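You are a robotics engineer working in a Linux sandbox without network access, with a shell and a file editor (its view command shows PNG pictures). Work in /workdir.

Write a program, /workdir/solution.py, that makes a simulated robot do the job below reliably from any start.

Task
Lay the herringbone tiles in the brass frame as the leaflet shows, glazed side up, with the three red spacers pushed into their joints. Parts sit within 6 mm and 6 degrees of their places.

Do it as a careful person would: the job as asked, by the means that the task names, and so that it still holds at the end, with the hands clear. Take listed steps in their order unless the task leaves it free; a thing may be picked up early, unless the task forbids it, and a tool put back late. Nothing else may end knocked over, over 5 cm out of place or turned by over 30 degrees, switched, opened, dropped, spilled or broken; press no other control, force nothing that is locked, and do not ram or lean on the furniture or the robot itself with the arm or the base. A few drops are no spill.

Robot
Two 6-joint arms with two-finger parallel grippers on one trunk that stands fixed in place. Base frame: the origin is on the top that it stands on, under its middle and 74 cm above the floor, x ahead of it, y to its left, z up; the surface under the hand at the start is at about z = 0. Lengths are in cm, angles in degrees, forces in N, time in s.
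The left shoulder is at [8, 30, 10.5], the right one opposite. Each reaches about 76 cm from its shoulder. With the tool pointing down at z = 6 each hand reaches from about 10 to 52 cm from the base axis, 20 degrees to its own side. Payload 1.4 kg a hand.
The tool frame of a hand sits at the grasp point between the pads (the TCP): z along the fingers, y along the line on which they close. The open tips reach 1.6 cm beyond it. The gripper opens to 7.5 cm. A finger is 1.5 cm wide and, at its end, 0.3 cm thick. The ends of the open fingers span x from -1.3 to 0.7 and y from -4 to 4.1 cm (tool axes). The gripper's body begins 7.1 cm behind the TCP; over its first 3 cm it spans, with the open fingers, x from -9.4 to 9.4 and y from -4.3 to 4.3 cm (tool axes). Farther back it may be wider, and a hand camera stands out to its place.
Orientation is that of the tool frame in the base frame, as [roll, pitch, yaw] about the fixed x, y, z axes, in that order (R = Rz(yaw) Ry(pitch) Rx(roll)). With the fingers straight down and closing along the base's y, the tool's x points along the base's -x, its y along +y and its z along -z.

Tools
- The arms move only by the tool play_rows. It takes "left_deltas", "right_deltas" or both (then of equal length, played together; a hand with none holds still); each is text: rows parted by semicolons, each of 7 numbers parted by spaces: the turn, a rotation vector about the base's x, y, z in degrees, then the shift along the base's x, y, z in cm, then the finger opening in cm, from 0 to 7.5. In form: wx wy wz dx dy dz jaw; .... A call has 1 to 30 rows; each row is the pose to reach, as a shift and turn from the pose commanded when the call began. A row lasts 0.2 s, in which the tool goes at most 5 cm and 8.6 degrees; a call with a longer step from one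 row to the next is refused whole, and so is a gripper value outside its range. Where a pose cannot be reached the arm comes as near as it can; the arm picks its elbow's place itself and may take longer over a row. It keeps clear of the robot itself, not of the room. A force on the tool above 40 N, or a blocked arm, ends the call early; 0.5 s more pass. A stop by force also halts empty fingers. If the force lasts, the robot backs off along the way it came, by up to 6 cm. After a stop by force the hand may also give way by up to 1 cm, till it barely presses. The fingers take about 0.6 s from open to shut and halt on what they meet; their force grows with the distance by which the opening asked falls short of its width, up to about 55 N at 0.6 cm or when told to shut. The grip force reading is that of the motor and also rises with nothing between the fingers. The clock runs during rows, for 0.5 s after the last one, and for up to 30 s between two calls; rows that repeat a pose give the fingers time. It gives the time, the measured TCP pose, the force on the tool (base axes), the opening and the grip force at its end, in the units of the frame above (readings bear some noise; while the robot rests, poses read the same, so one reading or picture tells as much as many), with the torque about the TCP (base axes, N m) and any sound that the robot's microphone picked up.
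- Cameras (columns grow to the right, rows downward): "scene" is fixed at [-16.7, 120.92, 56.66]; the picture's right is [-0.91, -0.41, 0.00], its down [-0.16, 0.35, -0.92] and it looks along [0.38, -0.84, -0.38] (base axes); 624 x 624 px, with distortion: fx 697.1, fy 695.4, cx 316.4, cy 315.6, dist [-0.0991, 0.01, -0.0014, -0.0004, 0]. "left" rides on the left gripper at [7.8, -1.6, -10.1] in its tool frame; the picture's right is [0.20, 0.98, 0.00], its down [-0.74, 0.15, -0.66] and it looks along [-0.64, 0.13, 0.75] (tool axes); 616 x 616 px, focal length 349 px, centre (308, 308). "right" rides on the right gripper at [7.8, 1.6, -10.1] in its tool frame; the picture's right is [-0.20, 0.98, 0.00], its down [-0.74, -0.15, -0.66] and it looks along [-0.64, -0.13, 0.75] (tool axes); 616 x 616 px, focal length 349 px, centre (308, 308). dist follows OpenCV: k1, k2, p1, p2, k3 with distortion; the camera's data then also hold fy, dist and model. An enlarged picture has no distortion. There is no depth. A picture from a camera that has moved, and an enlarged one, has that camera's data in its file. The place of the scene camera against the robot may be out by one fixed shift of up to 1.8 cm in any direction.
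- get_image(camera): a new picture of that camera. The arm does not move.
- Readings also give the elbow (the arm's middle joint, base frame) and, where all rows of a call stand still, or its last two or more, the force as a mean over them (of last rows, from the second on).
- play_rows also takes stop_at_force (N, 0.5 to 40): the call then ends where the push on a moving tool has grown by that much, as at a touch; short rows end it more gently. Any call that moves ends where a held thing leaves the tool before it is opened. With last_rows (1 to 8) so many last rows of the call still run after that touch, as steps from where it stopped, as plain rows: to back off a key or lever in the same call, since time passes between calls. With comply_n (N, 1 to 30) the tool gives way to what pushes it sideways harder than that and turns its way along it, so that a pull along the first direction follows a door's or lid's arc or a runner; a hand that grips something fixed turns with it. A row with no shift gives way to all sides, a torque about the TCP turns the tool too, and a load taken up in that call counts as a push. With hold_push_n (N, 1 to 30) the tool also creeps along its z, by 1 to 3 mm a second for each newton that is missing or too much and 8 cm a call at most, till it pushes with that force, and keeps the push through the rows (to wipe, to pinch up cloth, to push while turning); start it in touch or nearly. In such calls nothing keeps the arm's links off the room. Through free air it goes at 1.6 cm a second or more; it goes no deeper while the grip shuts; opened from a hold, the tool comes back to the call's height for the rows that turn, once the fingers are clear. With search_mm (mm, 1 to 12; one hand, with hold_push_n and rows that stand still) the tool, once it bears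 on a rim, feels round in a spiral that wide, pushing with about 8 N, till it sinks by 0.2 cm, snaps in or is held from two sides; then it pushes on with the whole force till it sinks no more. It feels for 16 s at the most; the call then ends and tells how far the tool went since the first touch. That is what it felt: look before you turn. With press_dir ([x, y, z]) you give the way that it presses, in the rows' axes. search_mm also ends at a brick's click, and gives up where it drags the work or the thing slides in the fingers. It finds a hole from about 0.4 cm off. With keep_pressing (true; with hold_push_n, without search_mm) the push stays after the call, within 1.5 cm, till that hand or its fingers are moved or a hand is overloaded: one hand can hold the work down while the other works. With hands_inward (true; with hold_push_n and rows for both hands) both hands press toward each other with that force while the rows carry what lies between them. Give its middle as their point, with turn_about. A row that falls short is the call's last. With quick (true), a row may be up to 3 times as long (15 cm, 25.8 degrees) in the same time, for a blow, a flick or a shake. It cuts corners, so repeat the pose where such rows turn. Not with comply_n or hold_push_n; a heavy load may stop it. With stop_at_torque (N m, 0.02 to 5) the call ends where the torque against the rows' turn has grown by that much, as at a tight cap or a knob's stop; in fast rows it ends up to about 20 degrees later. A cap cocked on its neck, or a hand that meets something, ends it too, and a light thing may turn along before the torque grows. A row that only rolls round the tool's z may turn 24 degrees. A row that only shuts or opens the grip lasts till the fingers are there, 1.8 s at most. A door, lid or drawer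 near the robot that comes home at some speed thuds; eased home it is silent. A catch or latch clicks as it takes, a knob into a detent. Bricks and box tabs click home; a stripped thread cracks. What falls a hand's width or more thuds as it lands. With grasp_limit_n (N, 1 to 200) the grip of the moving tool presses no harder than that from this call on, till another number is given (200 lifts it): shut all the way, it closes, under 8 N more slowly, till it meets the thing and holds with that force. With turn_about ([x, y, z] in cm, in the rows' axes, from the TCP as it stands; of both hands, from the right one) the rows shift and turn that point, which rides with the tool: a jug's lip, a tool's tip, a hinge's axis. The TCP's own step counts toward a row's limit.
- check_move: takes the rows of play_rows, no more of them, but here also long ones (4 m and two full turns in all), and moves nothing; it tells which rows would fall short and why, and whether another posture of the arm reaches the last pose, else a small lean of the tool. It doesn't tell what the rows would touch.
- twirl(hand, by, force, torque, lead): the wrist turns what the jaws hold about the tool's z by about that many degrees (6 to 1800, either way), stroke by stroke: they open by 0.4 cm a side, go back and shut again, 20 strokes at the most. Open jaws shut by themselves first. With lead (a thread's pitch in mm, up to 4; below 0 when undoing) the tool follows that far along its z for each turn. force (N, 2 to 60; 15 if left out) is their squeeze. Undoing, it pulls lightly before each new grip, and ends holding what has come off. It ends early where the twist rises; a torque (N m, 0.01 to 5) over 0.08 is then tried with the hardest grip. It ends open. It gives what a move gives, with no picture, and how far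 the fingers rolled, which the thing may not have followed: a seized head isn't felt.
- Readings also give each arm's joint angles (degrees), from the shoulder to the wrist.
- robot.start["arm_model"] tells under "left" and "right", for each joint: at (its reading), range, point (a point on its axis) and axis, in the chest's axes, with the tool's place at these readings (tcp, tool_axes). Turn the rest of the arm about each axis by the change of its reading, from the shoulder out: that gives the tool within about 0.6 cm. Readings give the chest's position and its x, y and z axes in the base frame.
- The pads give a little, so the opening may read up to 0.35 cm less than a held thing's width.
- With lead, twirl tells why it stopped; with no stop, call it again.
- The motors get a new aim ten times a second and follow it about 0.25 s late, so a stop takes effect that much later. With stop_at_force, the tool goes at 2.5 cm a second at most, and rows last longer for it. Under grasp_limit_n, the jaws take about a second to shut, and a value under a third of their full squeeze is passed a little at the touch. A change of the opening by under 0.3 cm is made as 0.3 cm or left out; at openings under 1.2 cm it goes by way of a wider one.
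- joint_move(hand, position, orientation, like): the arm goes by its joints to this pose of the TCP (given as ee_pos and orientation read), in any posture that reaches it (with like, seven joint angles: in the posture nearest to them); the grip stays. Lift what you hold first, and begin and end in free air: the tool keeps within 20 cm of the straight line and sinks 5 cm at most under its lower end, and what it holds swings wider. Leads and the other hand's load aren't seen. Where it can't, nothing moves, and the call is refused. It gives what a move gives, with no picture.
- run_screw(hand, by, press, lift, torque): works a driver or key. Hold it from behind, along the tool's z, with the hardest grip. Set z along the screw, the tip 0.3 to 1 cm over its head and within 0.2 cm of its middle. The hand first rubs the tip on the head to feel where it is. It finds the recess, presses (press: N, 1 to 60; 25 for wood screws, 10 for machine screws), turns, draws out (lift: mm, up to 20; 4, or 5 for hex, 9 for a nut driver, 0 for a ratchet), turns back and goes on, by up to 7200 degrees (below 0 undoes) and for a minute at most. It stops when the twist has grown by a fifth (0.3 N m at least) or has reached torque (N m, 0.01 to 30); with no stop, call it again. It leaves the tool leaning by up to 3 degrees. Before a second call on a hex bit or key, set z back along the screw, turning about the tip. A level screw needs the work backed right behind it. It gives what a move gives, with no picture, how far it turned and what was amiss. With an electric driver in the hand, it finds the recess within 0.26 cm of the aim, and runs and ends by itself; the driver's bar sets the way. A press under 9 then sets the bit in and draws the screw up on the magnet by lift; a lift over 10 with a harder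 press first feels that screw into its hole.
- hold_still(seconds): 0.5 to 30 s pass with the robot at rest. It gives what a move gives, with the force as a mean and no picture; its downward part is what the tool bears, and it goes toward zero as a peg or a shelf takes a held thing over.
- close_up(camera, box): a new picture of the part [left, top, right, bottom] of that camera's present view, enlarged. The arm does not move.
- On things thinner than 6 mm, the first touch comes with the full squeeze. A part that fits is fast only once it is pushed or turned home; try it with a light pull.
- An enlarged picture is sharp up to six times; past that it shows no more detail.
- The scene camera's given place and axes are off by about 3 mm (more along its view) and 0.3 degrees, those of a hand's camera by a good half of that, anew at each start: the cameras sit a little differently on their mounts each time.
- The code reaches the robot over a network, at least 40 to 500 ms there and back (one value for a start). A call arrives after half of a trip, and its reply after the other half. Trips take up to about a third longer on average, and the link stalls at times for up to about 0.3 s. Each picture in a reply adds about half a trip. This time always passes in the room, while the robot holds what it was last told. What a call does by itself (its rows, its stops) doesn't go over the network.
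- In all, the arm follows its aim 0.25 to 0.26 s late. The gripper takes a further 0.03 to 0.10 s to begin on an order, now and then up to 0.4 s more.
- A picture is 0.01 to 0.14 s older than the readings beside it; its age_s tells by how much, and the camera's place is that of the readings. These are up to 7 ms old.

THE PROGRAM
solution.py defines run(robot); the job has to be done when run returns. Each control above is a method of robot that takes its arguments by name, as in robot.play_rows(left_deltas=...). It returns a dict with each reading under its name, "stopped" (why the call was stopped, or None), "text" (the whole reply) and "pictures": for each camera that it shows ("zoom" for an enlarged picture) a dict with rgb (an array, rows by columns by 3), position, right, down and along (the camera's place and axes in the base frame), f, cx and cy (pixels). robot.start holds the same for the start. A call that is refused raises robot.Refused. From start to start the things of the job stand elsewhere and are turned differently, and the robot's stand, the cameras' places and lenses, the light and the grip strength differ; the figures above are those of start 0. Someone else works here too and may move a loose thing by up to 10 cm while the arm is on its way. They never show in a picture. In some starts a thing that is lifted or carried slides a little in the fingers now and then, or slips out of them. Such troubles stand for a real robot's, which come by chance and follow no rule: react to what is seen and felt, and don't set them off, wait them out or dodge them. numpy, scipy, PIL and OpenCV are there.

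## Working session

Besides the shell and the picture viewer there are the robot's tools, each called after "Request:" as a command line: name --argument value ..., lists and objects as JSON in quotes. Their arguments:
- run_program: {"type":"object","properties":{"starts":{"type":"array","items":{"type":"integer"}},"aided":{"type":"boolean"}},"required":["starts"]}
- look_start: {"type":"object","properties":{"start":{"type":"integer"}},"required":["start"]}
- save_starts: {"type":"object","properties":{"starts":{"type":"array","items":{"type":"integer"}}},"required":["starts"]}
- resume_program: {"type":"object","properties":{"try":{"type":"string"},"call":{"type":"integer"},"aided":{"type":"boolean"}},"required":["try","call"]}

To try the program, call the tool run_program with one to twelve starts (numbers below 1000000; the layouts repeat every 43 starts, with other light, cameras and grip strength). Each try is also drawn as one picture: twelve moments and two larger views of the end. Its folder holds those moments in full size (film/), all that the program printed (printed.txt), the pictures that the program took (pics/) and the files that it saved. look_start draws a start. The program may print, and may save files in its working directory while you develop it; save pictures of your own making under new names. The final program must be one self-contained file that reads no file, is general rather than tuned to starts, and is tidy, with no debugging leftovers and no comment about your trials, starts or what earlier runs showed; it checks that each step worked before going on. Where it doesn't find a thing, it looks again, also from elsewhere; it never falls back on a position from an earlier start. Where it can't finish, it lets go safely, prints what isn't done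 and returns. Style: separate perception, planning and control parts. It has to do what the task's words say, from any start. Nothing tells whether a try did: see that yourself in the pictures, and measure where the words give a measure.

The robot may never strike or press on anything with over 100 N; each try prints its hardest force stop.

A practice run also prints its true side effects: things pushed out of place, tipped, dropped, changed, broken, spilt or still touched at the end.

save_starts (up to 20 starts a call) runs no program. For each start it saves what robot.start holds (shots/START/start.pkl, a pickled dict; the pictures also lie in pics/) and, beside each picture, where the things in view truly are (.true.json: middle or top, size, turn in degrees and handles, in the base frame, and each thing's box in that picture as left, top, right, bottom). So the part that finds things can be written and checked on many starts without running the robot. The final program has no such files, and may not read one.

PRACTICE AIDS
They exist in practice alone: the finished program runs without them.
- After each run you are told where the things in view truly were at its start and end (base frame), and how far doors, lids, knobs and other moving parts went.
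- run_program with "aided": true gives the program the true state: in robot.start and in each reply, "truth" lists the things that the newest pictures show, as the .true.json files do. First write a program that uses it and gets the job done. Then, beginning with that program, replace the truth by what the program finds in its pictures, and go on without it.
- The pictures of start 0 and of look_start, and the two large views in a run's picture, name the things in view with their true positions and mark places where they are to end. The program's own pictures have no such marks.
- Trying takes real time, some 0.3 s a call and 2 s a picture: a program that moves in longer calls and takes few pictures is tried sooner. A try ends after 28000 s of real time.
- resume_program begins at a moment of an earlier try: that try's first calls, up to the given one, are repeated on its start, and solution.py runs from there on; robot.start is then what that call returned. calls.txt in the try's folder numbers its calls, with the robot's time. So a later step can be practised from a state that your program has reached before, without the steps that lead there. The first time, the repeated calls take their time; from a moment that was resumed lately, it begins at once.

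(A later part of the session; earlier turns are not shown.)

```bash
cd /workdir; cat src/p6_clearance.py src/p7_transfers.py
```

```text
# ======================================================================================
# Planning: keeping clear, ways and viewpoints
# ======================================================================================

ROBOT_BOXES = [Box(Pose([-1.0, 0, 20]), (5.8, 5.0, 20))] + [
    Box(Pose(shoulder(side) * [1, 1, 0] + [0, 0, half[2]]), half)
    for side in SIGN for half in ((4.0, 10.3, 0.5), (4.0, 4.0, 4.0))]
LEAST_JOINT_MARGIN = 2.5
HOVER = 4.5


@lru_cache
def gripper_probes(side, gap):
    """Points on the gripper and its camera, in the tool's axes, and the room that each needs."""
    points = []
    for z in (TIP, 1.3, 1.0, 0.6, 0.1, -0.6, -1.4, -2.4, -3.6, -5.0, -6.6):
        low, high, thick = (np.interp(-z, -FINGER[:, 0], FINGER[:, k]) for k in (1, 2, 3))
        sides = [gap / 2 + thick] + [gap / 2] * (z > -1)
        points.append(grid(np.linspace(low, high, 4 if z > -3 else 6), sides + [-y for y in sides], [z]))
    points.append(grid(np.linspace(-9.4, 1.2, 6), np.linspace(-4.3, 4.3, 5), [-7.1, -10.1]))
    points.append(nominal_mount(side).apply(grid([-2.1, 0, 2.1], [-2.1, 0, 2.1], [0, -2.4])))
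    points = np.vstack(points)
    return points, np.interp(-points[:, 2], [-1.0, 0, 3, 7], [0.12, 0.15, 0.4, 0.7])


class Room:
    """The free space for one arm: its calibration and what stands in its way."""

    def __init__(self, side, world, angles, without=()):
        self.side, self.calibration = side, world.belief.calibration[side]
        self.boxes = world.obstacles(without) + ROBOT_BOXES
        other = next(name for name in SIGN if name != side)
        hand = Box(tool_pose(other, angles[other]) @ Pose([0.3, 0, -6.0]), (10.5, 5.0, 8.0))
        self.other_arm = [hand] + [Box(Pose(centre), [0.8 * radius] * 3)
                                   for centre, radius in zip(*arm_balls(other, angles[other]))]

    def margin(self, poses):
        return joint_margin(self.calibration.angles_for(poses))

    def clearance(self, poses, gap, load=None, with_other_arm=False):
        """The room to spare, at each of an array of tool poses; negative where something touches."""
        probes, needs = gripper_probes(self.side, gap)
        centres, radii = arm_balls(self.side, self.calibration.angles_for(poses))
        hand = poses.apply(probes)
        folded = (norm(hand[:, -80:, None] - centres[:, None, :8]) - radii[:8]).min((1, 2))
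        points = np.concatenate([hand, centres[:, 4:]] + ([] if load is None else [poses.apply(load)]), 1)
        needs = np.r_[needs, radii[4:] + 0.5, np.zeros(points.shape[1] - len(needs) - len(radii) + 4)]
        spare = np.minimum((points[..., 2] - needs).min(1), folded + 0.5)
        low, high = (points - needs[:, None]).min(1), (points + needs[:, None]).max(1)
        for box in self.boxes + self.other_arm * with_other_arm:
            corners = box.corners
            near = ((low < corners.max(0) + 3) & (high > corners.min(0) - 3)).all(1)
            if near.any():
                spare[near] = np.minimum(spare[near], (box.distance(points[near]) - needs).min(1))
        return np.minimum(spare, 3.0)

    def column_clearance(self, pose, gap):
        """The room to spare on the way straight down to a pose."""
        return self.clearance(pose.shifted(UP * np.array([[0], [0.7], [1.5], [3], [HOVER]])), gap).min()

    def route(self, start, goal, gap, load=None):
        """Joint readings along a clear way from a posture to a tool pose, or None."""
        end = self.calibration.angles_for(goal)
        if joint_margin(end) < 0.5:
            return None
        ends = self.clearance(self.calibration.true_pose(np.array([start, end])), gap, load, True)
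        wanted, best = min(1.2, ends.min() - 0.15), (-0.3, None)
        for stops in self.detours(start, end):
            if joint_margin(np.array(stops[1:])).min() < 0.5:
                continue
            way = np.vstack([sweep(self.side, a, b) for a, b in zip(stops, stops[1:])])
            spare = self.clearance(self.calibration.true_pose(way), gap, load, True).min()
            if spare >= wanted:
                return way
            best = max(best, (spare, way), key=lambda rated: rated[0])
        return best[1]

    def detours(self, start, end):
        def lifted(q, height):
            return joint_angles(self.side, tool_pose(self.side, q).raised(height))

        def tucked(q, radius=24):
            return np.r_[q[0], joint_angles(self.side, polar_pose(self.side, 0, radius, 16, 0, 10))[1:5], q[5]]

        yield [start, end]
        for first, last in ((3, 0), (0, 3), (3, 3), (7, 7)):
            yield [start, lifted(start, first), lifted(end, last), end]
        for height, radius in ((0, 24), (3, 24), (3, 32), (3, 17)):
            up, over = lifted(start, height), lifted(end, height)
            yield [start, up, tucked(start, radius), over, end]
            yield [start, up, tucked(end, radius), over, end]
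            yield [start, up, tucked(start, radius), tucked(end, radius), over, end]


def sweep(side, start, end):
    """Postures between two, in which the tool's height and reach change evenly."""
    first, last = tool_pose(side, start), tool_pose(side, end)
    count = int(max(np.abs(end - start).max() / 3, norm(last.p - first.p) / 1.5)) + 1
    share = np.linspace(0, 1, count + 1)[1:, None]
    plain = start + share * (end - start)
    turret = about_z(-SIGN[side] * np.r_[start[0], plain[:, 0]])
    a, b = (first.p - shoulder(side)) @ turret[0], (last.p - shoulder(side)) @ turret[-1]
    places = shoulder(side) + (turret[1:] @ (a + share * (b - a))[..., None])[..., 0]
    even = joint_angles(side, Pose(places, tool_pose(side, plain).R))
    return even if joint_margin(even).min() > 0.5 and np.abs(even - plain).max() < 40 else plain


@lru_cache
def open_view(side):
    """A hand's camera in the tool's axes, and where its picture shows past the open fingers."""
    camera, mask = Camera(nominal_mount(side), 35.0, (31, 31)), np.zeros((62, 62), np.uint8)
    for hull in gripper_hulls(WIDE_OPEN):
        fill_hull(mask, camera, hull)
    mask[[0, 1, -2, -1]], mask[:, [0, 1, -2, -1]] = 1, 1
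    return camera, (mask == 0).astype(np.uint8)


def viewpoints(rooms, points, avoid=(), favourite=None):
    """Arms and tool poses, best first, from which points show; avoid lists camera places tried."""
    middle, options = points.mean(0), []
    for side, room in rooms.items():
        ahead, z, yaw, lean = grid([-22, -14, -8, -3, 1, 4, 7], [6.5, 10, 14], np.arange(-105, 106, 35), [0, 15, 30]).T
        turned = heading(middle - shoulder(side)) + yaw
        places = middle + about_z(turned)[:, :, 0] * ahead[:, None] + UP * (z + 0.1 * lean)[:, None]
        poses = Pose(places, hand_turn(turned, lean))
        camera, shown = open_view(side)
        pixels, depth = camera.project(poses.inverse.apply(points))
        eyes = (poses @ camera.pose).p
        cost = (norm(eyes - middle) / 10 + np.maximum(angle_between(eyes - middle, UP) - 30, 0) / 14 + np.abs(yaw) / 200
                + 4 * (1 - (sample(shown, pixels, 0) * (depth > 3)).mean(1)) + 0.8 * (side != favourite)
                + sum(3 * np.exp(-(angle_between(eyes - middle, eye - middle) / 25) ** 2) for eye in avoid))
        options += [(cost[k], side, poses[k], eyes[k]) for k in np.flatnonzero(room.margin(poses) > 5)]
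    for _, side, pose, eye in sorted(options, key=lambda option: option[0]):
        tall = [box for box in rooms[side].boxes if box.corners[:, 2].max() > 6]
        if (not any(box.hides(eye, points).mean() > 0.3 for box in tall)
                and rooms[side].clearance(Pose.stack([pose]), WIDE_OPEN)[0] > 1.5):
            yield side, pose

# ======================================================================================
# Planning: grasps and transfers
# ======================================================================================

GRIP_DEPTH = 0.7
TILE_OPENINGS, TILE_RELEASE = (6.4, 5.8, 5.35), 5.35
SPACER_OPENINGS, SPACER_RELEASE = (3.4, 2.6), 3.2

# A grasp is the tool's pose in the thing's axes; lean is its angle from square to the thing.
Hold = namedtuple("Hold", "side grasp lean opening cost")
# The target is the thing's pose as it is let go; final tells whether that is at its goal.
Transfer = namedtuple("Transfer", "hold target final cost")


@lru_cache
def tile_grasps(long):
    """Grasps across a tile's width, with their leans and costs."""
    yaw, lean, offset = grid([0, 180] if long else [0, 90, 180, 270], [0, 8, 16, 24, 32, 40, -10, -22],
                             [0, -1.5, 1.5, -2.8, 2.8] if long else [0, -0.9, 0.9]).T
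    turns = hand_turn(yaw, lean)
    corners = Pose(R=turns).apply(grid(FINGER[0, 1:3], [0], [TIP]))
    places = about_z(yaw)[:, :, 0] * offset[:, None] - corners.mean(1)
    places[:, 2] = -GRIP_DEPTH - np.abs(lean) / 400 - corners[:, :, 2].min(1)
    return Pose(places, turns), lean, np.where(lean < 0, -lean / 12, (lean / 20) ** 2) + np.abs(offset) * 0.9


@lru_cache
def spacer_grasps():
    """Grasps across a spacer's knob, as low as the flange allows, with their leans and costs."""
    leans = np.array([0, 15, 30, 42, 56, 68, 78, 90, 104, -15, -30, -45, -60, -70, -80, -92, -104])
    finger = gripper_probes("left", 2 * Spacer.KNOB)[0]
    places = []
    for lean in leans:
        turn = hand_turn(0.0, lean)
        pad = turn @ [0.1, 0, TIP - (0.5 if abs(lean) < 50 else 0.35)]
        near = finger @ turn.T - pad
        places.append(UP * max(1.15, 0.55 - near[norm(near[:, :2]) < Spacer.FLANGE + 0.1, 2].min()) - pad)
    yaw, k = grid(np.arange(0, 360, 10), np.arange(len(leans))).T
    lean = leans[k.astype(int)]
    return Pose(R=about_z(yaw)) @ Pose(np.array(places)[k.astype(int)], hand_turn(0.0, lean)), lean, np.abs(lean) / 30


def strain(room, poses):
    """A cost for tool poses, and the hover above them, that lie near the joints' ends."""
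    margin = np.minimum(room.margin(poses), room.margin(poses.raised(HOVER)))
    return np.where(margin > LEAST_JOINT_MARGIN, np.maximum(16 - margin, 0) ** 2 / 80, np.inf)


def find_holds(rooms, thing, pose, angles=None):
    """The ways to take a thing that lies at a pose; with the arms' angles, near ones cost less."""
    tile = isinstance(thing, Tile)
    grasps, leans, costs = tile_grasps(thing.long) if tile else spacer_grasps()
    tools, holds = pose @ grasps, []
    for side, room in rooms.items():
        cost = costs + strain(room, tools)
        for failed in thing.failed_grasps:
            cost = cost + 4 * (norm(tools.p - failed.p) < 1.3) * (np.abs(tools.R - failed.R).max((1, 2)) < 0.3)
        if angles:
            away = np.abs(room.calibration.angles_for(tools.raised(HOVER)) - angles[side]).max(1)
            cost = cost + np.minimum(away, 14) / 14
        left = np.flatnonzero(np.isfinite(cost) & (tools.R[:, 2, 2] < -0.55))
        for rank, opening in enumerate(TILE_OPENINGS if tile else SPACER_OPENINGS):
            if not len(left):
                break
            spare = np.min([room.clearance(tools[left].raised(height), opening) for height in (0, 1.2, HOVER)], 0)
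            holds += [Hold(side, grasps[k], leans[k], opening, cost[k] + 0.7 * rank + 3 * max(0.15 - room_left, 0))
                      for k, room_left in zip(left, spare) if room_left >= 0]
            left = left[spare < 0]
    return holds


def release_pose(room, thing, grasp, goal):
    """The lowest pose of a thing above its goal at which the fingers can open, or None."""
    tile = isinstance(thing, Tile)
    for drop in np.arange(0.04, 1.15, 0.06) if tile else [0.0]:
        tool = (goal @ grasp).raised(drop)
        if room.clearance(Pose.stack([tool]), TILE_RELEASE if tile else SPACER_RELEASE)[0] >= 0.04 * tile:
            clear = room.column_clearance(tool, TILE_RELEASE if tile else SPACER_RELEASE) >= 0
            return goal.raised(drop) if clear else None
    return None


def direct_transfer(rooms, thing, holds, goals):
    """The best way to take a thing straight to one of its goal's equivalent poses, or None."""
    options = []
    for side, room in rooms.items():
        own = [hold for hold in holds if hold.side == side and -32 < hold.lean < 26]
        for goal in goals if own else []:
            strains = strain(room, goal @ Pose.stack([hold.grasp for hold in own]))
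            options += [(hold.cost + extra, hold, goal) for hold, extra in zip(own, strains) if np.isfinite(extra)]
    for cost, hold, goal in sorted(options, key=lambda option: option[0])[:60]:
        if target := release_pose(rooms[hold.side], thing, hold.grasp, goal):
            return Transfer(hold, target, True, cost)
    return None


def free_spots(world, thing):
    """Places on the bare table, and how much room there is around each."""
    spots = grid(np.arange(6, 52, 2.0), np.arange(-60, 61, 2.0), [0.5])
    room = np.min([box.distance(spots) for box in world.obstacles([thing]) + ROBOT_BOXES], 0)
    inside = np.array([cv2.pointPolygonTest(world.table, (x, y), True) for x, y, _ in spots])
    room = np.minimum(room, inside + 3)
    return spots[room > 2.8] * [1, 1, 0], room[room > 2.8]


def footprint_room(room, thing, pose):
    """The distance from a thing at a pose to the nearest other thing."""
    points = pose.apply(thing.hull)
    return np.min([box.distance(points).min(-1) for box in room.boxes], 0)


def resting_choices(thing, hold):
    """The leans of the tool at which a held thing can be set down, with a cost for each.

    A spacer that is let go at under about 50 degrees rights itself; else it has to be laid down.
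    """
    if isinstance(thing, Tile):
        return [(np.clip(hold.lean, -22, 40), 0.0)]
    leans = np.clip(hold.lean, [-26, -15, 0, 0], [38, 30, 20, 8])
    choices = {lean: abs(hold.lean - lean) / 18 for lean in leans if abs(hold.lean - lean) < 53}
    lying = hold.lean - np.sign(hold.lean) * 108
    return list(choices.items()) + [(lying, 14.0)] * bool(-26 < lying < 42)


def staged_transfer(world, rooms, thing, holds, goals):
    """The best way to set a thing down where it can be taken up better, or None."""
    tile = isinstance(thing, Tile)
    spots, space = free_spots(world, thing)
    if not len(spots):
        return None
    reach = {side: norm(spots[:, :2] - shoulder(side)[:2]) for side in SIGN}
    stretch = {side: norm(goals[0].p[:2] - shoulder(side)[:2]) for side in SIGN}
    onward = np.min([np.maximum(np.abs(reach[side] - 31) - 7, 0) ** 2 / 30 + np.maximum(stretch[side] - 44, 0) ** 2 / 25
                     for side in SIGN], 0)
    onward = onward + np.maximum((7.5 if tile and thing.long else 6.0) - space, 0) * 0.6
    options = []
    for side, room in rooms.items():
        kinds = {}
        for hold in sorted((hold for hold in holds if hold.side == side), key=lambda hold: -hold.cost):
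            kinds[hold.lean] = hold
        near = np.argsort(onward + np.maximum(reach[side] - 44, 0) / 4 + np.maximum(24 - reach[side], 0) / 4)[:120]
        k, turn = grid(near, np.arange(-90, 91, 30)).T
        k = k.astype(int)
        yaw = heading(spots[k] - shoulder(side)) + turn
        for hold in kinds.values():
            for lean, extra in resting_choices(thing, hold):
                poses = set_down(thing, spots[k], hand_turn(yaw, lean) @ hold.grasp.R.T)
                cost = hold.cost + extra + onward[k] + strain(room, poses @ hold.grasp) + np.abs(turn) / 200
                if extra > 10:
                    cost += (90 - np.abs(turn)) / 30 + np.abs(reach[side][k] - 30) / 4
                options += [(cost[i], hold, poses[i]) for i in np.argsort(cost)[:150] if np.isfinite(cost[i])]
    fallback, trials = None, 0
    for cost, hold, pose in sorted(options, key=lambda option: option[0])[:400]:
        room = rooms[hold.side]
        if (footprint_room(room, thing, pose) < (1.2 if tile else 1.8)
                or room.column_clearance(pose @ hold.grasp, TILE_OPENINGS[0] if tile else SPACER_OPENINGS[0]) < 0):
            continue
        transfer, trials = Transfer(hold, pose, False, cost + 5), trials + 1
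        if not tile or direct_transfer(rooms, thing, find_holds(rooms, thing, pose), goals):
            return transfer
        fallback = fallback or transfer
        if trials > 8:
            break
    return fallback


def set_down(thing, spots, turns):
    """Poses of a thing that just touch the table at some spots."""
    lowest = Pose(R=turns).apply(thing.hull)[..., 2].min(-1)
    return Pose(spots + UP * (0.05 - lowest)[..., None], turns)


def plan_transfer(world, rooms, thing, holds, goals, final=True):
    """The next move of a thing on the way to its goal, or only to a handy place; None if there is none."""
    direct = direct_transfer(rooms, thing, holds, goals) if final else None
    if direct and direct.cost < 6.5:
        return direct
    staged = staged_transfer(world, rooms, thing, holds, goals)
    return min(filter(None, (direct, staged)), key=lambda transfer: transfer.cost, default=None)


def present_hold(side, thing):
    """The hold on a thing whose pose is given in the tool's axes."""
    grasp = thing.pose.inverse
    return Hold(side, grasp, np.degrees(np.arctan2(-grasp.R[2, 0], -grasp.R[2, 2])), None, 0.0)


# ======================================================================================
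# Planning: sliding a tile under the fingertips, and fitting parts into their gaps
# ======================================================================================

SLIDE_OPENING = 2.0
# Touch is the tool's pose in the tile's axes; the target is the tile's pose at the end.
Slide = namedtuple("Slide", "side touch target cost")


def touches(side, tile):
    """Tool poses with both fingertips on a tile's face, in the tile's axes, and their costs."""
    x, y, turn, lean = grid([0, -2, 2, -3.3, 3.3] if tile.long else [0, -0.9, 0.9], [0, -0.9, 0.9],
                            [0, -25, 25, -60, 60, -90, 90], [0, 14, 26, 36, 44]).T
    turns = hand_turn(heading(tile.pose.p - shoulder(side)) + turn - tile.pose.yaw, lean)
    corners = Pose(R=turns).apply(grid(FINGER[0, 1:3], [0], [TIP]))
    lowest = np.where((lean > 0)[:, None], corners[np.arange(len(x)), corners[:, :, 2].argmin(1)], corners.mean(1))
    return Pose(np.stack([x, y, 0 * x], 1) - lowest, turns), np.hypot(x, y) / 2 + np.abs(turn) / 100 + lean / 30


def plan_slide(rooms, tile, targets, costs):
    """The best way to slide a tile to one of some poses, or None."""
    options = []
    for side, room in rooms.items():
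        touch, cost = touches(side, tile)
        cost = cost + strain(room, tile.pose @ touch)
        usable = np.flatnonzero(np.isfinite(cost))
        options += [Slide(side, touch[k], target, cost[k] + extra + more) for target, extra in zip(targets, costs)
                    for k, more in zip(usable, strain(room, target @ touch[usable])) if np.isfinite(more)]
    for slide in sorted(options, key=lambda option: option.cost)[:300]:
        start, end = tile.pose @ slide.touch, slide.target @ slide.touch
        way = Pose.stack([start.nudged(share * start.step_to(end)).raised(0.15) for share in np.linspace(0, 1, 5)])
        room = rooms[slide.side]
        if room.clearance(way, SLIDE_OPENING).min() > 0 and room.column_clearance(way[0], SLIDE_OPENING) > 0:
            return slide
    return None


def plan_fetch(rooms, tile):
    """A slide that brings a tile which can't be grasped nearer and into the open, or None."""
    room = rooms["left"]
    way, length = grid(np.arange(0, 360, 20), [2.5, 5, 8, 11]).T
    shifts = about_z(way)[:, :, 0] * length[:, None]
    start = footprint_room(room, tile, tile.pose)
    passing = np.min([footprint_room(room, tile, tile.pose.shifted(shifts * share))
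                      for share in np.linspace(0.125, 1, 8)], 0)

    def drawback(poses):
        reach = np.min([norm((poses.p - shoulder(side))[..., :2]) for side in SIGN], 0)
        return np.maximum(np.abs(reach - 31) - 10, 0) + 2 * np.maximum(2.5 - footprint_room(room, tile, poses), 0)

    targets = tile.pose.shifted(shifts)
    gain = drawback(tile.pose) - drawback(targets)
    useful = np.flatnonzero((passing > min(start - 0.05, 0.4)) & (gain > 0.8))
    useful = useful[np.argsort(-gain[useful])[:12]]
    return plan_slide(rooms, tile, targets[useful], length[useful] / 10 - gain[useful]) if len(useful) else None


def centred(pose, points, boxes, gap):
    """The pose near a given one at which some points best keep a gap from boxes all round."""
    def moved(step):
        return pose.nudged(np.array([step[0], step[1], 0, 0, 0, step[2]]))

    def misfit(step):
        placed = moved(step).apply(points)
        return np.concatenate([np.maximum(gap - box.distance(placed), 0) for box in near] + [step * [0.4, 0.4, 0.05]])

    near = [box for box in boxes if box.distance(pose.apply(points)).min() < 1]
    return moved(least_squares(misfit, np.zeros(3), bounds=([-0.3, -0.3, -3], [0.3, 0.3, 3]), diff_step=1e-3).x)


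class Panel:
    """The pattern in the frame: the parts' places, and which parts lie in them."""
    SHIFT, TURN = 0.52, 5.2

    def __init__(self, world):
        self.world = world

    def nominal(self, place):
        return self.world.frame.pose @ cell_pose(place.row, place.column, LAID_TOP, place.yaw)

    def goal(self, place):
        """A part's pose, set midway between its neighbours as they lie."""
        laid = {tile.slot: tile for tile in self.world.tiles if tile.slot}
        boxes = [box for slot in SLOTS if slot != place
                 for box in (laid.get(slot) or Tile(slot.colour, slot.long, self.nominal(slot))).boxes()]
        if isinstance(place, Junction):
            points = np.vstack([grid([0], [-0.9, -0.6, 0.6, 0.9], [-0.4]), grid([0.6, 0.9], [0], [-0.4])])
        else:
            points = Tile(place.colour, place.long, None).edges().points[1::3] * [1, 1, 0] - UP * 0.6
        return centred(self.nominal(place), points, boxes + self.world.frame.boxes()[:4], JOINT + 0.1)

    def goals(self, place):
        """The poses that a part's symmetry makes equal to its goal."""
        period = 360 if isinstance(place, Junction) else 180 if place.long else 90
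        goal = self.goal(place)
        return [goal @ Pose(R=about_z(yaw)) for yaw in np.arange(0.0, 360, period)]

    def offset(self, thing, place):
        """The step from a place to a part, in the place's axes."""
        nominal = self.nominal(place)
        return Pose().step_to(nominal.inverse @ (thing.aligned(nominal) if isinstance(thing, Tile) else thing.pose))

    def near(self, thing, place, shift, turn):
        if isinstance(thing, Tile) != isinstance(place, Slot) or (isinstance(thing, Tile) and not thing.like(place)):
            return False
        offset = self.offset(thing, place)
        return norm(offset[:2]) < shift and abs(offset[5]) < turn

    def take_stock(self):
        """Notes for each part the place in which it lies."""
        for tile in self.world.tiles:
            lies_flat = tile.flat and abs(tile.pose.p[2] - LAID_TOP) < 0.2
            tile.slot = next((slot for slot in SLOTS if lies_flat and self.near(tile, slot, self.SHIFT, self.TURN)), None)
        for spacer in self.world.spacers:
            stands = spacer.measured and spacer.pose.tilt < 12 and spacer.pose.p[2] < LAID_TOP + Spacer.BLADE - 0.2
            spacer.junction = next((junction for junction in JUNCTIONS
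                                    if stands and self.near(spacer, junction, 0.7, 20)), None)

    def empty(self, places):
        taken = [tile.slot for tile in self.world.tiles] + [spacer.junction for spacer in self.world.spacers]
        return [place for place in places if place not in taken]

    def crooked(self, tile):
        """Whether a laid tile takes up so much of a joint that its neighbour may not fit."""
        step = Pose().step_to(self.goal(tile.slot).inverse @ tile.aligned(self.nominal(tile.slot)))
        return (np.abs(step[:2]) + np.radians(abs(step[5])) * tile.half[1::-1]).max() > 0.27

    def over_frame(self, thing):
        local = self.world.frame.pose.local(thing.pose.apply(thing.hull))
        return np.abs(local[:, :2]).max(1).min() < RIM_OUTER + 0.6

    def missing(self):
        """The kinds of parts of which the map has too few."""
        kinds = [str(Tile(slot.colour, slot.long, None)) for slot in SLOTS] + ["spacer"] * len(JUNCTIONS)
        known = [str(thing) for thing in self.world.things]
        return sorted({kind for kind in kinds if known.count(kind) < kinds.count(kind)})
```

```bash
cd /workdir; cat src/p4_belief.py src/p5_world.py
```

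```text
# ======================================================================================
# Perception: the joint estimate of the arms' errors and the things' poses
# ======================================================================================

def spread(shift, turn, height=0.01, tilt=0.05):
    """The variances of a pose that is mostly free to slide and turn on a level."""
    return np.array([shift, shift, height, tilt, tilt, turn]) ** 2


class Belief:
    """A Kalman filter over both arms' calibrations and the poses of the frame and the tiles."""
    WOBBLE = np.repeat([0.1, 0.25], 3) ** 2

    def __init__(self, calibration=None):
        self.calibration = calibration or {side: Calibration(side) for side in SIGN}
        self.bodies = []
        self.covariance = np.diag(np.tile(Calibration.SPREAD ** 2, 2))

    def rows(self, part):
        size = len(Calibration.SPREAD)
        if isinstance(part, str):
            return np.arange(size) + size * list(SIGN).index(part)
        return np.arange(6) + 2 * size + 6 * self.bodies.index(part)

    def add(self, body, variances):
        self.bodies.append(body)
        self.covariance = np.pad(self.covariance, (0, 6))
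        self.loosen(body, variances)

    def remove(self, body):
        rows = self.rows(body)
        self.covariance = np.delete(np.delete(self.covariance, rows, 0), rows, 1)
        self.bodies.remove(body)

    def loosen(self, part, variances):
        rows = self.rows(part)
        self.covariance[rows, rows] += variances

    def relate(self, side, q, bodies):
        """How the poses of a tool and some bodies depend on the state, and their covariance."""
        link = np.zeros((6 + 6 * len(bodies), len(self.covariance)))
        link[:6, self.rows(side)] = self.calibration[side].jacobian(q)
        for k, body in enumerate(bodies):
            link[6 * k + 6:6 * k + 12, self.rows(body)] = np.eye(6)
        covariance = link @ self.covariance @ link.T
        covariance[:6, :6] += np.diag(self.WOBBLE)
        return link, covariance

    def absorb(self, link, before, change, after):
        """Takes over a change of the linked values and of their covariance."""
        gain = self.covariance @ link.T @ np.linalg.inv(before)
        step = gain @ change
        self.covariance = self.covariance - gain @ (before - after) @ gain.T
        self.covariance = (self.covariance + self.covariance.T) / 2
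        for side, calibration in self.calibration.items():
            calibration.values = calibration.values + step[self.rows(side)]
        for body in self.bodies:
            body.pose = body.pose.nudged(step[self.rows(body)])

    def doubts(self, side, q, bodies):
        """How unsure each body's place is, in cm, as seen from a tool."""
        covariance, tool = self.relate(side, q, bodies)[1], self.calibration[side].true_pose(q)
        for k, body in enumerate(bodies):
            relative = np.zeros((3, len(covariance)))
            relative[:, :3], relative[:, 6 * k + 6:6 * k + 9] = -np.eye(3), np.eye(3)
            relative[:, 3:6] = np.radians(np.cross(np.eye(3), body.pose.p - tool.p))
            yield np.sqrt(np.trace(relative @ covariance @ relative.T))

    def difference(self, old, new):
        """The link, covariance and value of the difference between two tiles' poses."""
        link = np.zeros((6, len(self.covariance)))
        link[:, self.rows(new)], link[:, self.rows(old)] = np.eye(6), -np.eye(6)
        covariance = link @ self.covariance @ link.T + np.diag(spread(0.1, 1.0, 0.1, 1.0))
        return link, covariance, old.pose.step_to(new.aligned(old.pose))

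    def surprise(self, old, new):
        """How unlikely it is that two tiles are the same one."""
        _, covariance, difference = self.difference(old, new)
        return difference @ np.linalg.solve(covariance, difference)

    def merge(self, old, new):
        link, covariance, difference = self.difference(old, new)
        self.absorb(link, covariance, -difference, np.zeros((6, 6)))
        self.remove(new)



    def try_level(self, tile, level):
        """Sets a tile flat with its face on a level, unless the estimate speaks against it."""
        link = np.zeros((3, len(self.covariance)))
        link[:, self.rows(tile)[2:5]] = np.eye(3)
        covariance = link @ self.covariance @ link.T + np.diag([0.01, 0.05, 0.05]) ** 2
        error = tile.pose.step_to(flat_pose(*tile.pose.p[:2], level, tile.pose.yaw))[2:5]
        if error @ np.linalg.solve(covariance + np.diag([0.1, 0.8, 0.8]) ** 2, error) > 12:
            return False
        self.absorb(link, covariance, error, np.zeros((3, 3)))
        return True

# ======================================================================================
# Perception: the map of the table
# ======================================================================================

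View = namedtuple("View", "picture tool camera")
ARROW_CORNERS = grid([10.7, 12.9], [-2.0, 2.0], [BOARD_TOP]) * np.array([[1, 1, 1], [1, 1, 1], [1, 0.15, 1], [1, 0.15, 1]])
TABLE_CELLS = grid(np.arange(-9, 67, 3.0), np.arange(-75, 76, 3.0), [1.0])
TABLE_CELLS = TABLE_CELLS[norm(np.abs(TABLE_CELLS[:, :2]) - shoulder("left")[:2]) < 64]


class World:
    """Everything that the pictures have shown so far."""
    SAME_TILE = 22.0

    def __init__(self):
        self.belief = Belief()
        self.frame = None
        self.fixtures, self.spacers, self.decoys = [], [], []
        self.table = None
        self.surveyed = False
        self.unseen = np.ones(len(TABLE_CELLS), bool)
        self.lost_at = None

    @property
    def tiles(self):
        return [body for body in self.belief.bodies if isinstance(body, Tile)]

    @property
    def things(self):
        return self.tiles + self.spacers

    def obstacles(self, without=()):
        things = [thing for thing in self.belief.bodies + self.spacers if thing not in without]
        return self.fixtures + [box for thing in things for box in thing.boxes()]

    def ground(self, point, without=()):
        """The height of the board, rack or flat tile at a place; zero on the bare table."""
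        tops = [box.corners[:, 2].max() for box in self.obstacles(self.spacers + list(without))
                if box.half[0] > 1 and box.distance([*point[:2], box.pose.p[2]]) < 0.1]
        return max([top for top in tops if top < 4], default=0.0)

    def take_off(self, thing):
        if thing in self.spacers:
            self.spacers.remove(thing)
        elif thing in self.tiles:
            self.belief.remove(thing)

    def lose(self, thing, point):
        """Notes that a thing is no longer where it was, but likely near a point."""
        self.take_off(thing)
        self.lost_at = point
        self.unseen |= norm(TABLE_CELLS[:, :2] - point[:2]) < 15

    def put_on(self, thing):
        """Enters a thing that has been let go at its pose; it sinks onto what lies below."""
        if isinstance(thing, Spacer):
            self.spacers.append(thing)
            return
        level = TILE_THICK + self.ground(thing.pose.p)
        thing.pose, thing.flat = flat_pose(*thing.pose.p[:2], level, thing.pose.yaw), False
        self.belief.add(thing, spread(0.3, 3.0, 0.4, 6.0))

    def disturb(self, thing):
        """Notes that a thing has been touched."""
        if thing in self.spacers:
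            thing.measured = False
        elif thing in self.tiles:
            thing.flat = False
            self.belief.loosen(thing, spread(0.4, 5.0, 0.3, 4.0))

    def survey(self, pictures):
        """Builds the map from pictures of the whole table; tells whether the frame is in it."""
        self.belief, self.frame, self.fixtures, self.spacers = Belief(), None, [], []
        for picture in pictures:
            self.digest(picture)
        if not self.find_large_things([self.predict(picture) for picture in pictures]):
            return False
        self.belief = Belief(self.belief.calibration)
        self.belief.add(self.frame, spread(2.0, 3.0))
        for picture in pictures + pictures:
            self.digest(picture)
        self.find_large_things([self.predict(picture) for picture in pictures])
        corners = np.vstack([box.corners for box in self.obstacles(self.spacers)] + [np.zeros((1, 3))])
        self.table = cv2.convexHull(corners[:, :2].astype(np.float32))
        for tile in self.tiles:
            self.belief.loosen(tile, spread(0.1, 1.0))
        self.surveyed = True
        return True

    def find_large_things(self, views):
        if self.frame is None:
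            pose, score = find_large_thing(views, FRAME_LOOK, [])
            if score < 0.35:
                return False
            turns = [pose @ Pose(R=about_z(yaw)) for yaw in (0.0, 90.0, -90.0, 180.0)]
            self.frame = Frame(max(turns, key=lambda turned: sum(red_at(view, turned.apply(ARROW)) for view in views)))
        known = self.frame.boxes(margin=0.3) + [box for tile in self.tiles if tile.sightings > 1 for box in tile.boxes()]
        self.fixtures = []
        for look, boxes, least in ((LEAFLET_LOOK, LEAFLET_BOXES, 0.4), (CARTON_LOOK, CARTON_BOXES, 0.4),
                                   (RACK_LOOK, RACK_BOXES, 0.18)):
            pose, score = find_large_thing(views, look, known + self.fixtures,
                                           self.frame.pose.p if look is RACK_LOOK else None)
            if score > least:
                self.fixtures += [Box(pose @ box.pose, box.half) for box in boxes]
        return True

    def predict(self, picture):
        return view_of(picture, self.belief.calibration[picture.side].true_pose(picture.q))

    def digest(self, picture, held=None):
        """Brings the map up to date with a picture; gives its view and the things seen in it."""
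        guess = self.predict(picture)
        carried = held.boxes(guess.tool @ held.pose, 0.15) if held else []
        blockers = self.fixtures + carried
        bodies = self.belief.bodies
        near = [body for body, doubt in zip(bodies, self.belief.doubts(picture.side, picture.q, bodies))
                if (doubt < 1.3 or body is self.frame) and in_sight(guess, body)]
        steps, seen, result = self.fit(guess, near, {}, blockers)
        new = self.discover(view_of(picture, guess.tool.nudged(steps.get(None, np.zeros(6)))),
                            [box for body in seen if body is not self.frame
                             for box in body.boxes(body.pose.nudged(steps[body]), 0.1)] + blockers)
        if new:
            steps, seen, result = self.fit(guess, seen + new, steps, blockers)
        view = view_of(picture, guess.tool.nudged(steps.get(None, np.zeros(6))))
        before = self.frame.pose if self.frame else None
        if result:
            self.belief.absorb(*result)
        for tile in new:
            if tile not in seen:
                self.belief.remove(tile)
        seen = self.merge_twins(seen, [tile for tile in new if tile in seen])
        for body in seen:
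            body.sightings += 1
        self.forget_missing(view, [body for body in near if body not in seen], seen, blockers)
        self.level_tiles(seen)
        if self.frame:
            self.note_coverage(view, blockers)
            self.drift(self.frame.pose @ before.inverse)
            seen += self.note_spacers(view, held.boxes(view.tool @ held.pose, 0.4) if held else [])
        return view, seen

    def note_coverage(self, view, blockers):
        around = TABLE_CELLS[:, None] + grid([-3.5, 0, 3.5], [-3.5, 0, 3.5], [0])
        pixels, depth = view.camera.project(around)
        shown = (sample(view.picture.clear.astype(np.uint8), pixels, 0) * (depth > 2)).all(1)
        for box in blockers:
            shown &= ~box.hides(view.camera.pose.p, TABLE_CELLS + UP)
        self.unseen &= ~(shown & plain_view(view.camera, TABLE_CELLS))

    def drift(self, move):
        """Keeps the things outside the filter in their places relative to the frame."""
        for thing in self.fixtures + self.spacers:
            thing.pose = move @ thing.pose

    def fit(self, view, bodies, steps, blockers):
        """Fits bodies to a picture, leaving out those that it doesn't bear out."""
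        picture = view.picture
        while bodies:
            link, covariance = self.belief.relate(picture.side, picture.q, bodies)
            start = np.concatenate([steps.get(part, np.zeros(6)) for part in [None] + bodies])
            fit = fit_edges(picture, view.tool, bodies, covariance, start, (0.7, 0.35, 0.14), picture.clear, blockers)
            found = dict(zip([None] + bodies, fit.step.reshape(-1, 6)))
            camera = picture.camera(view.tool.nudged(found[None]))
            good = [body for body, support in zip(bodies, fit.support)
                    if body.borne_out(support, picture, camera, body.pose.nudged(found[body]), blockers)]
            if len(good) == len(bodies):
                return found, bodies, (link, covariance, fit.step, fit.covariance)
            bodies = good
        return {}, [], None

    def discover(self, view, explained):
        """Adds the tiles that seem to lie where the picture has colour that nothing explains."""
        picture, camera, colours = view.picture, view.camera, view.picture.colours
        unknown = covered(view, explained) | ~picture.clear | grow(colours["red"], 2)
        board = covered(view, self.frame.boxes(margin=0.2) if self.frame else [])
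        masks = {"teal": colours["teal"], "white": np.where(board, colours["bright"], colours["white"])}

        def face_level(pixel):
            return TILE_THICK + self.ground(camera.on_level(pixel, LAID_TOP), [t for t in self.tiles if not t.slot])

        new = []
        for colour, mask in masks.items():
            for tile in find_tiles(camera, colour, mask, unknown, face_level):
                raised = tile.pose.p[2] > TILE_THICK + 0.1
                if not on_table(tile.pose.p) or (raised and not self.surveyed):
                    continue
                if not plain_view(camera, tile.pose.p) and any(
                        old.sightings > 1 and not old.like(tile) and overlap(old, tile) for old in self.tiles):
                    continue
                if raised or wood_around(picture, camera, tile, unknown | board) > (0.3 if self.frame else 0.75):
                    tile.flat = not self.surveyed
                    self.belief.add(tile, spread(8.0, 30.0) if tile.flat else spread(8.0, 30.0, 0.6, 8.0))
                    new.append(tile)
        return new

    def merge_twins(self, seen, new):
        """Joins newly found tiles with the known ones that they are."""
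        while True:
            pairs = [(self.belief.surprise(old, tile), old, tile) for tile in new for old in self.tiles
                     if old.like(tile) and old not in seen]
            surprise, old, tile = min(pairs, key=lambda pair: pair[0], default=(np.inf, None, None))
            if surprise > self.SAME_TILE:
                return seen
            self.belief.merge(old, tile)
            new.remove(tile)
            seen[seen.index(tile)] = old

    def forget_missing(self, view, unseen, seen, blockers):
        """Drops tiles from the map whose place the picture shows to be empty or taken."""
        others = [box for body in seen for box in body.boxes()]
        for tile in [body for body in unseen if body is not self.frame]:
            shown, share = colour_share(view.picture, view.camera, tile, tile.pose, blockers + others)
            if shown > 0.5 and share < 0.4 and plain_view(view.camera, tile.pose.p):
                self.lose(tile, tile.pose.p)
        for tile in [tile for tile in self.tiles if tile not in seen]:
            if any(overlap(tile, other) for other in seen if other is not self.frame):
                self.belief.remove(tile)

    def level_tiles(self, seen):
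        """Takes a tile to lie flat once its estimate agrees with that."""
        for tile in [body for body in seen if body is not self.frame and not body.flat]:
            tile.flat = self.belief.try_level(tile, TILE_THICK + self.ground(tile.pose.p, [tile]))

    def arrow(self, view):
        mask = np.zeros(view.picture.raw.shape[:2], np.uint8)
        fill_hull(mask, view.camera, self.frame.pose.apply(ARROW_CORNERS))
        return grow(mask, 2)

    def note_spacers(self, view, carried):
        """Follows the red blobs that have a spacer's size; gives the spacers that show."""
        picture, camera = view.picture, view.camera
        unknown = ~picture.clear | covered(view, carried) | self.arrow(view)
        seen = []
        for blob in blobs(picture.colours["red"] & ~unknown, 14):
            centre = blob.mean(0)
            middle = camera.on_level(centre, 1.5 + self.ground(camera.on_level(centre, 2.6)))
            distance, depth = norm(middle - camera.pose.p), camera.project(middle)[1]
            area = len(blob) * depth ** 3 / distance / camera.f ** 2
            if not (1.5 < area < 11 and on_table(middle) and camera.elevation(middle) > 13):
                continue
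            if any(box.hides(camera.pose.p, middle) for box in self.fixtures) or any(
                    norm(decoy - middle) < 2.5 for decoy in self.decoys):
                continue
            misses = {spacer: norm(np.cross(spacer.middle - camera.pose.p, camera.rays(centre)))
                      for spacer in self.spacers if spacer not in seen and norm(spacer.middle - middle) < 5}
            spacer = min(misses, key=misses.get, default=None)
            if spacer is None or misses[spacer] > 1.9:
                spacer = Spacer(Pose(middle - Spacer.MIDDLE))
                self.spacers.append(spacer)
            spacer.sighted(middle, min(area, 5.0) ** 2 / distance ** 4)
            seen.append(spacer)
        for spacer in [spacer for spacer in self.spacers if spacer not in seen]:
            if self.shows_empty(view, spacer.middle, unknown):
                self.lose(spacer, spacer.middle)
        return seen

    def shows_empty(self, view, middle, unknown):
        """Whether a place is in plain view with nothing red about it."""
        points = middle + grid(*[[-0.9, 0, 0.9]] * 3)
        pixels, depth = view.camera.project(points)
        return (depth.min() > 2 and depth.max() < 50 and view.camera.elevation(middle) > 20
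                and sample((~unknown).astype(np.uint8), pixels, 0).all()
                and not any(box.hides(view.camera.pose.p, middle + UP * 0.5) for box in self.fixtures)
                and sample(view.picture.colours["red"].astype(np.uint8), pixels, 0).mean() < 0.1)

    def measure_spacer(self, spacer, view):
        """Finds a resting spacer's full pose in an enlarged view; tells whether it is one."""
        sight = SpacerSight(view.picture, view.camera, spacer.middle, ~view.picture.clear | self.arrow(view))
        if not sight.shown:
            return False
        cost, pose = sight.refine(spacer.pose, 10) if spacer.turn_known else (np.inf, None)
        if cost > Spacer.GOOD_FIT:
            cost, pose = sight.search()
        if cost > Spacer.FAIR_FIT or not -0.8 < pose.apply(spacer.hull)[:, 2].min() < 3.2:
            return False
        spacer.pose, spacer.measured, spacer.turn_known = pose, True, len(sight.mark) > 10
        return True


def view_of(picture, tool):
    return View(picture, tool, picture.camera(tool))


def covered(view, boxes):
    """The part of a view that some boxes take up."""
    mask = np.zeros(view.picture.raw.shape[:2], np.uint8)
    for box in boxes:
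        fill_hull(mask, view.camera, box.corners)
    return mask > 0


def red_at(view, point):
    pixels, depth = view.camera.project(point + grid([-0.6, 0, 0.6], [-0.6, 0, 0.6], [0]))
    return (sample(view.picture.colours["red"].astype(np.uint8), pixels, 0) * (depth > 2)).mean()


def on_table(point):
    """Whether a place lies in the work area that the two arms share out."""
    return -12 < point[0] < 75 and abs(point[1]) < 82


def plain_view(camera, point):
    """Whether a place is seen near and steeply enough that glare doesn't change its colour."""
    return (camera.elevation(point) > 27) & (norm(point - camera.pose.p) < 50)


def overlap(tile, other):
    return (other.boxes()[0].distance(tile.pose.apply(tile.face() - UP * TILE_THICK / 2)) < -0.3).any()


def in_sight(view, body):
    pixels, depth = view.camera.project(body.pose.apply(body.edges().points[::4]))
    inside = (depth > 2) & (pixels > 0).all(1) & (pixels < len(view.picture.raw)).all(1)
    return inside.sum() > 3 and view.camera.elevation(body.pose.p) > 14 and norm(body.pose.p - view.camera.pose.p) < 75


def wood_around(picture, camera, tile, unknown):
    """The share of bare table among what shows around a tile."""
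    border = tile.edges()
    pixels = camera.project(tile.pose.apply(border.points + 1.6 * border.outward - UP * TILE_THICK))[0]
    shown = sample((~unknown).astype(np.uint8), pixels, 0) > 0
    return sample(picture.colours["wood"].astype(np.uint8), pixels[shown], 0).mean() if shown.any() else 0.0


def measure_held_tile(picture, tile):
    """Finds how a tile sits between the fingers; its pose is in the tool's axes."""
    covariance = np.diag(np.r_[[1e-3] * 6, 0.6, 0.08, 0.3, 1.5, 6.0, 1.5] ** 2)
    starts = [np.zeros(6)] + [np.array([x, 0, z, 0, pitch, 0]) for x, z, pitch in
                              grid([0, -1, 1], [0, 0.4], [0, -10, 10, -22, 22])[1:]]
    for start in starts:
        fit = fit_edges(picture, Pose(), [tile], covariance, np.r_[np.zeros(6), start], (0.6, 0.3, 0.16, 0.1), True)
        if fit.support[0].share > 0.7 and fit.support[0].sides.min() >= 4:
            tile.pose = tile.pose.nudged(fit.step[6:])
            return True
    return False


def measure_held_spacer(picture, spacer):
    """Finds how a spacer sits between the fingers, from an enlarged picture."""
    sight = SpacerSight(picture, picture.camera(Pose()), spacer.middle, picture.fingers)
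    if not sight.shown:
        return False
    cost, pose = sight.refine(spacer.pose, 10, sure=(0.25, 10.0)) if spacer.turn_known else (np.inf, None)
    if cost > Spacer.GOOD_FIT:
        cost, pose = min((cost, pose), sight.search(), key=lambda rated: rated[0])
    if cost > Spacer.FAIR_FIT:
        return False
    spacer.pose, spacer.measured, spacer.turn_known = pose, True, len(sight.mark) > 10
    return True
```

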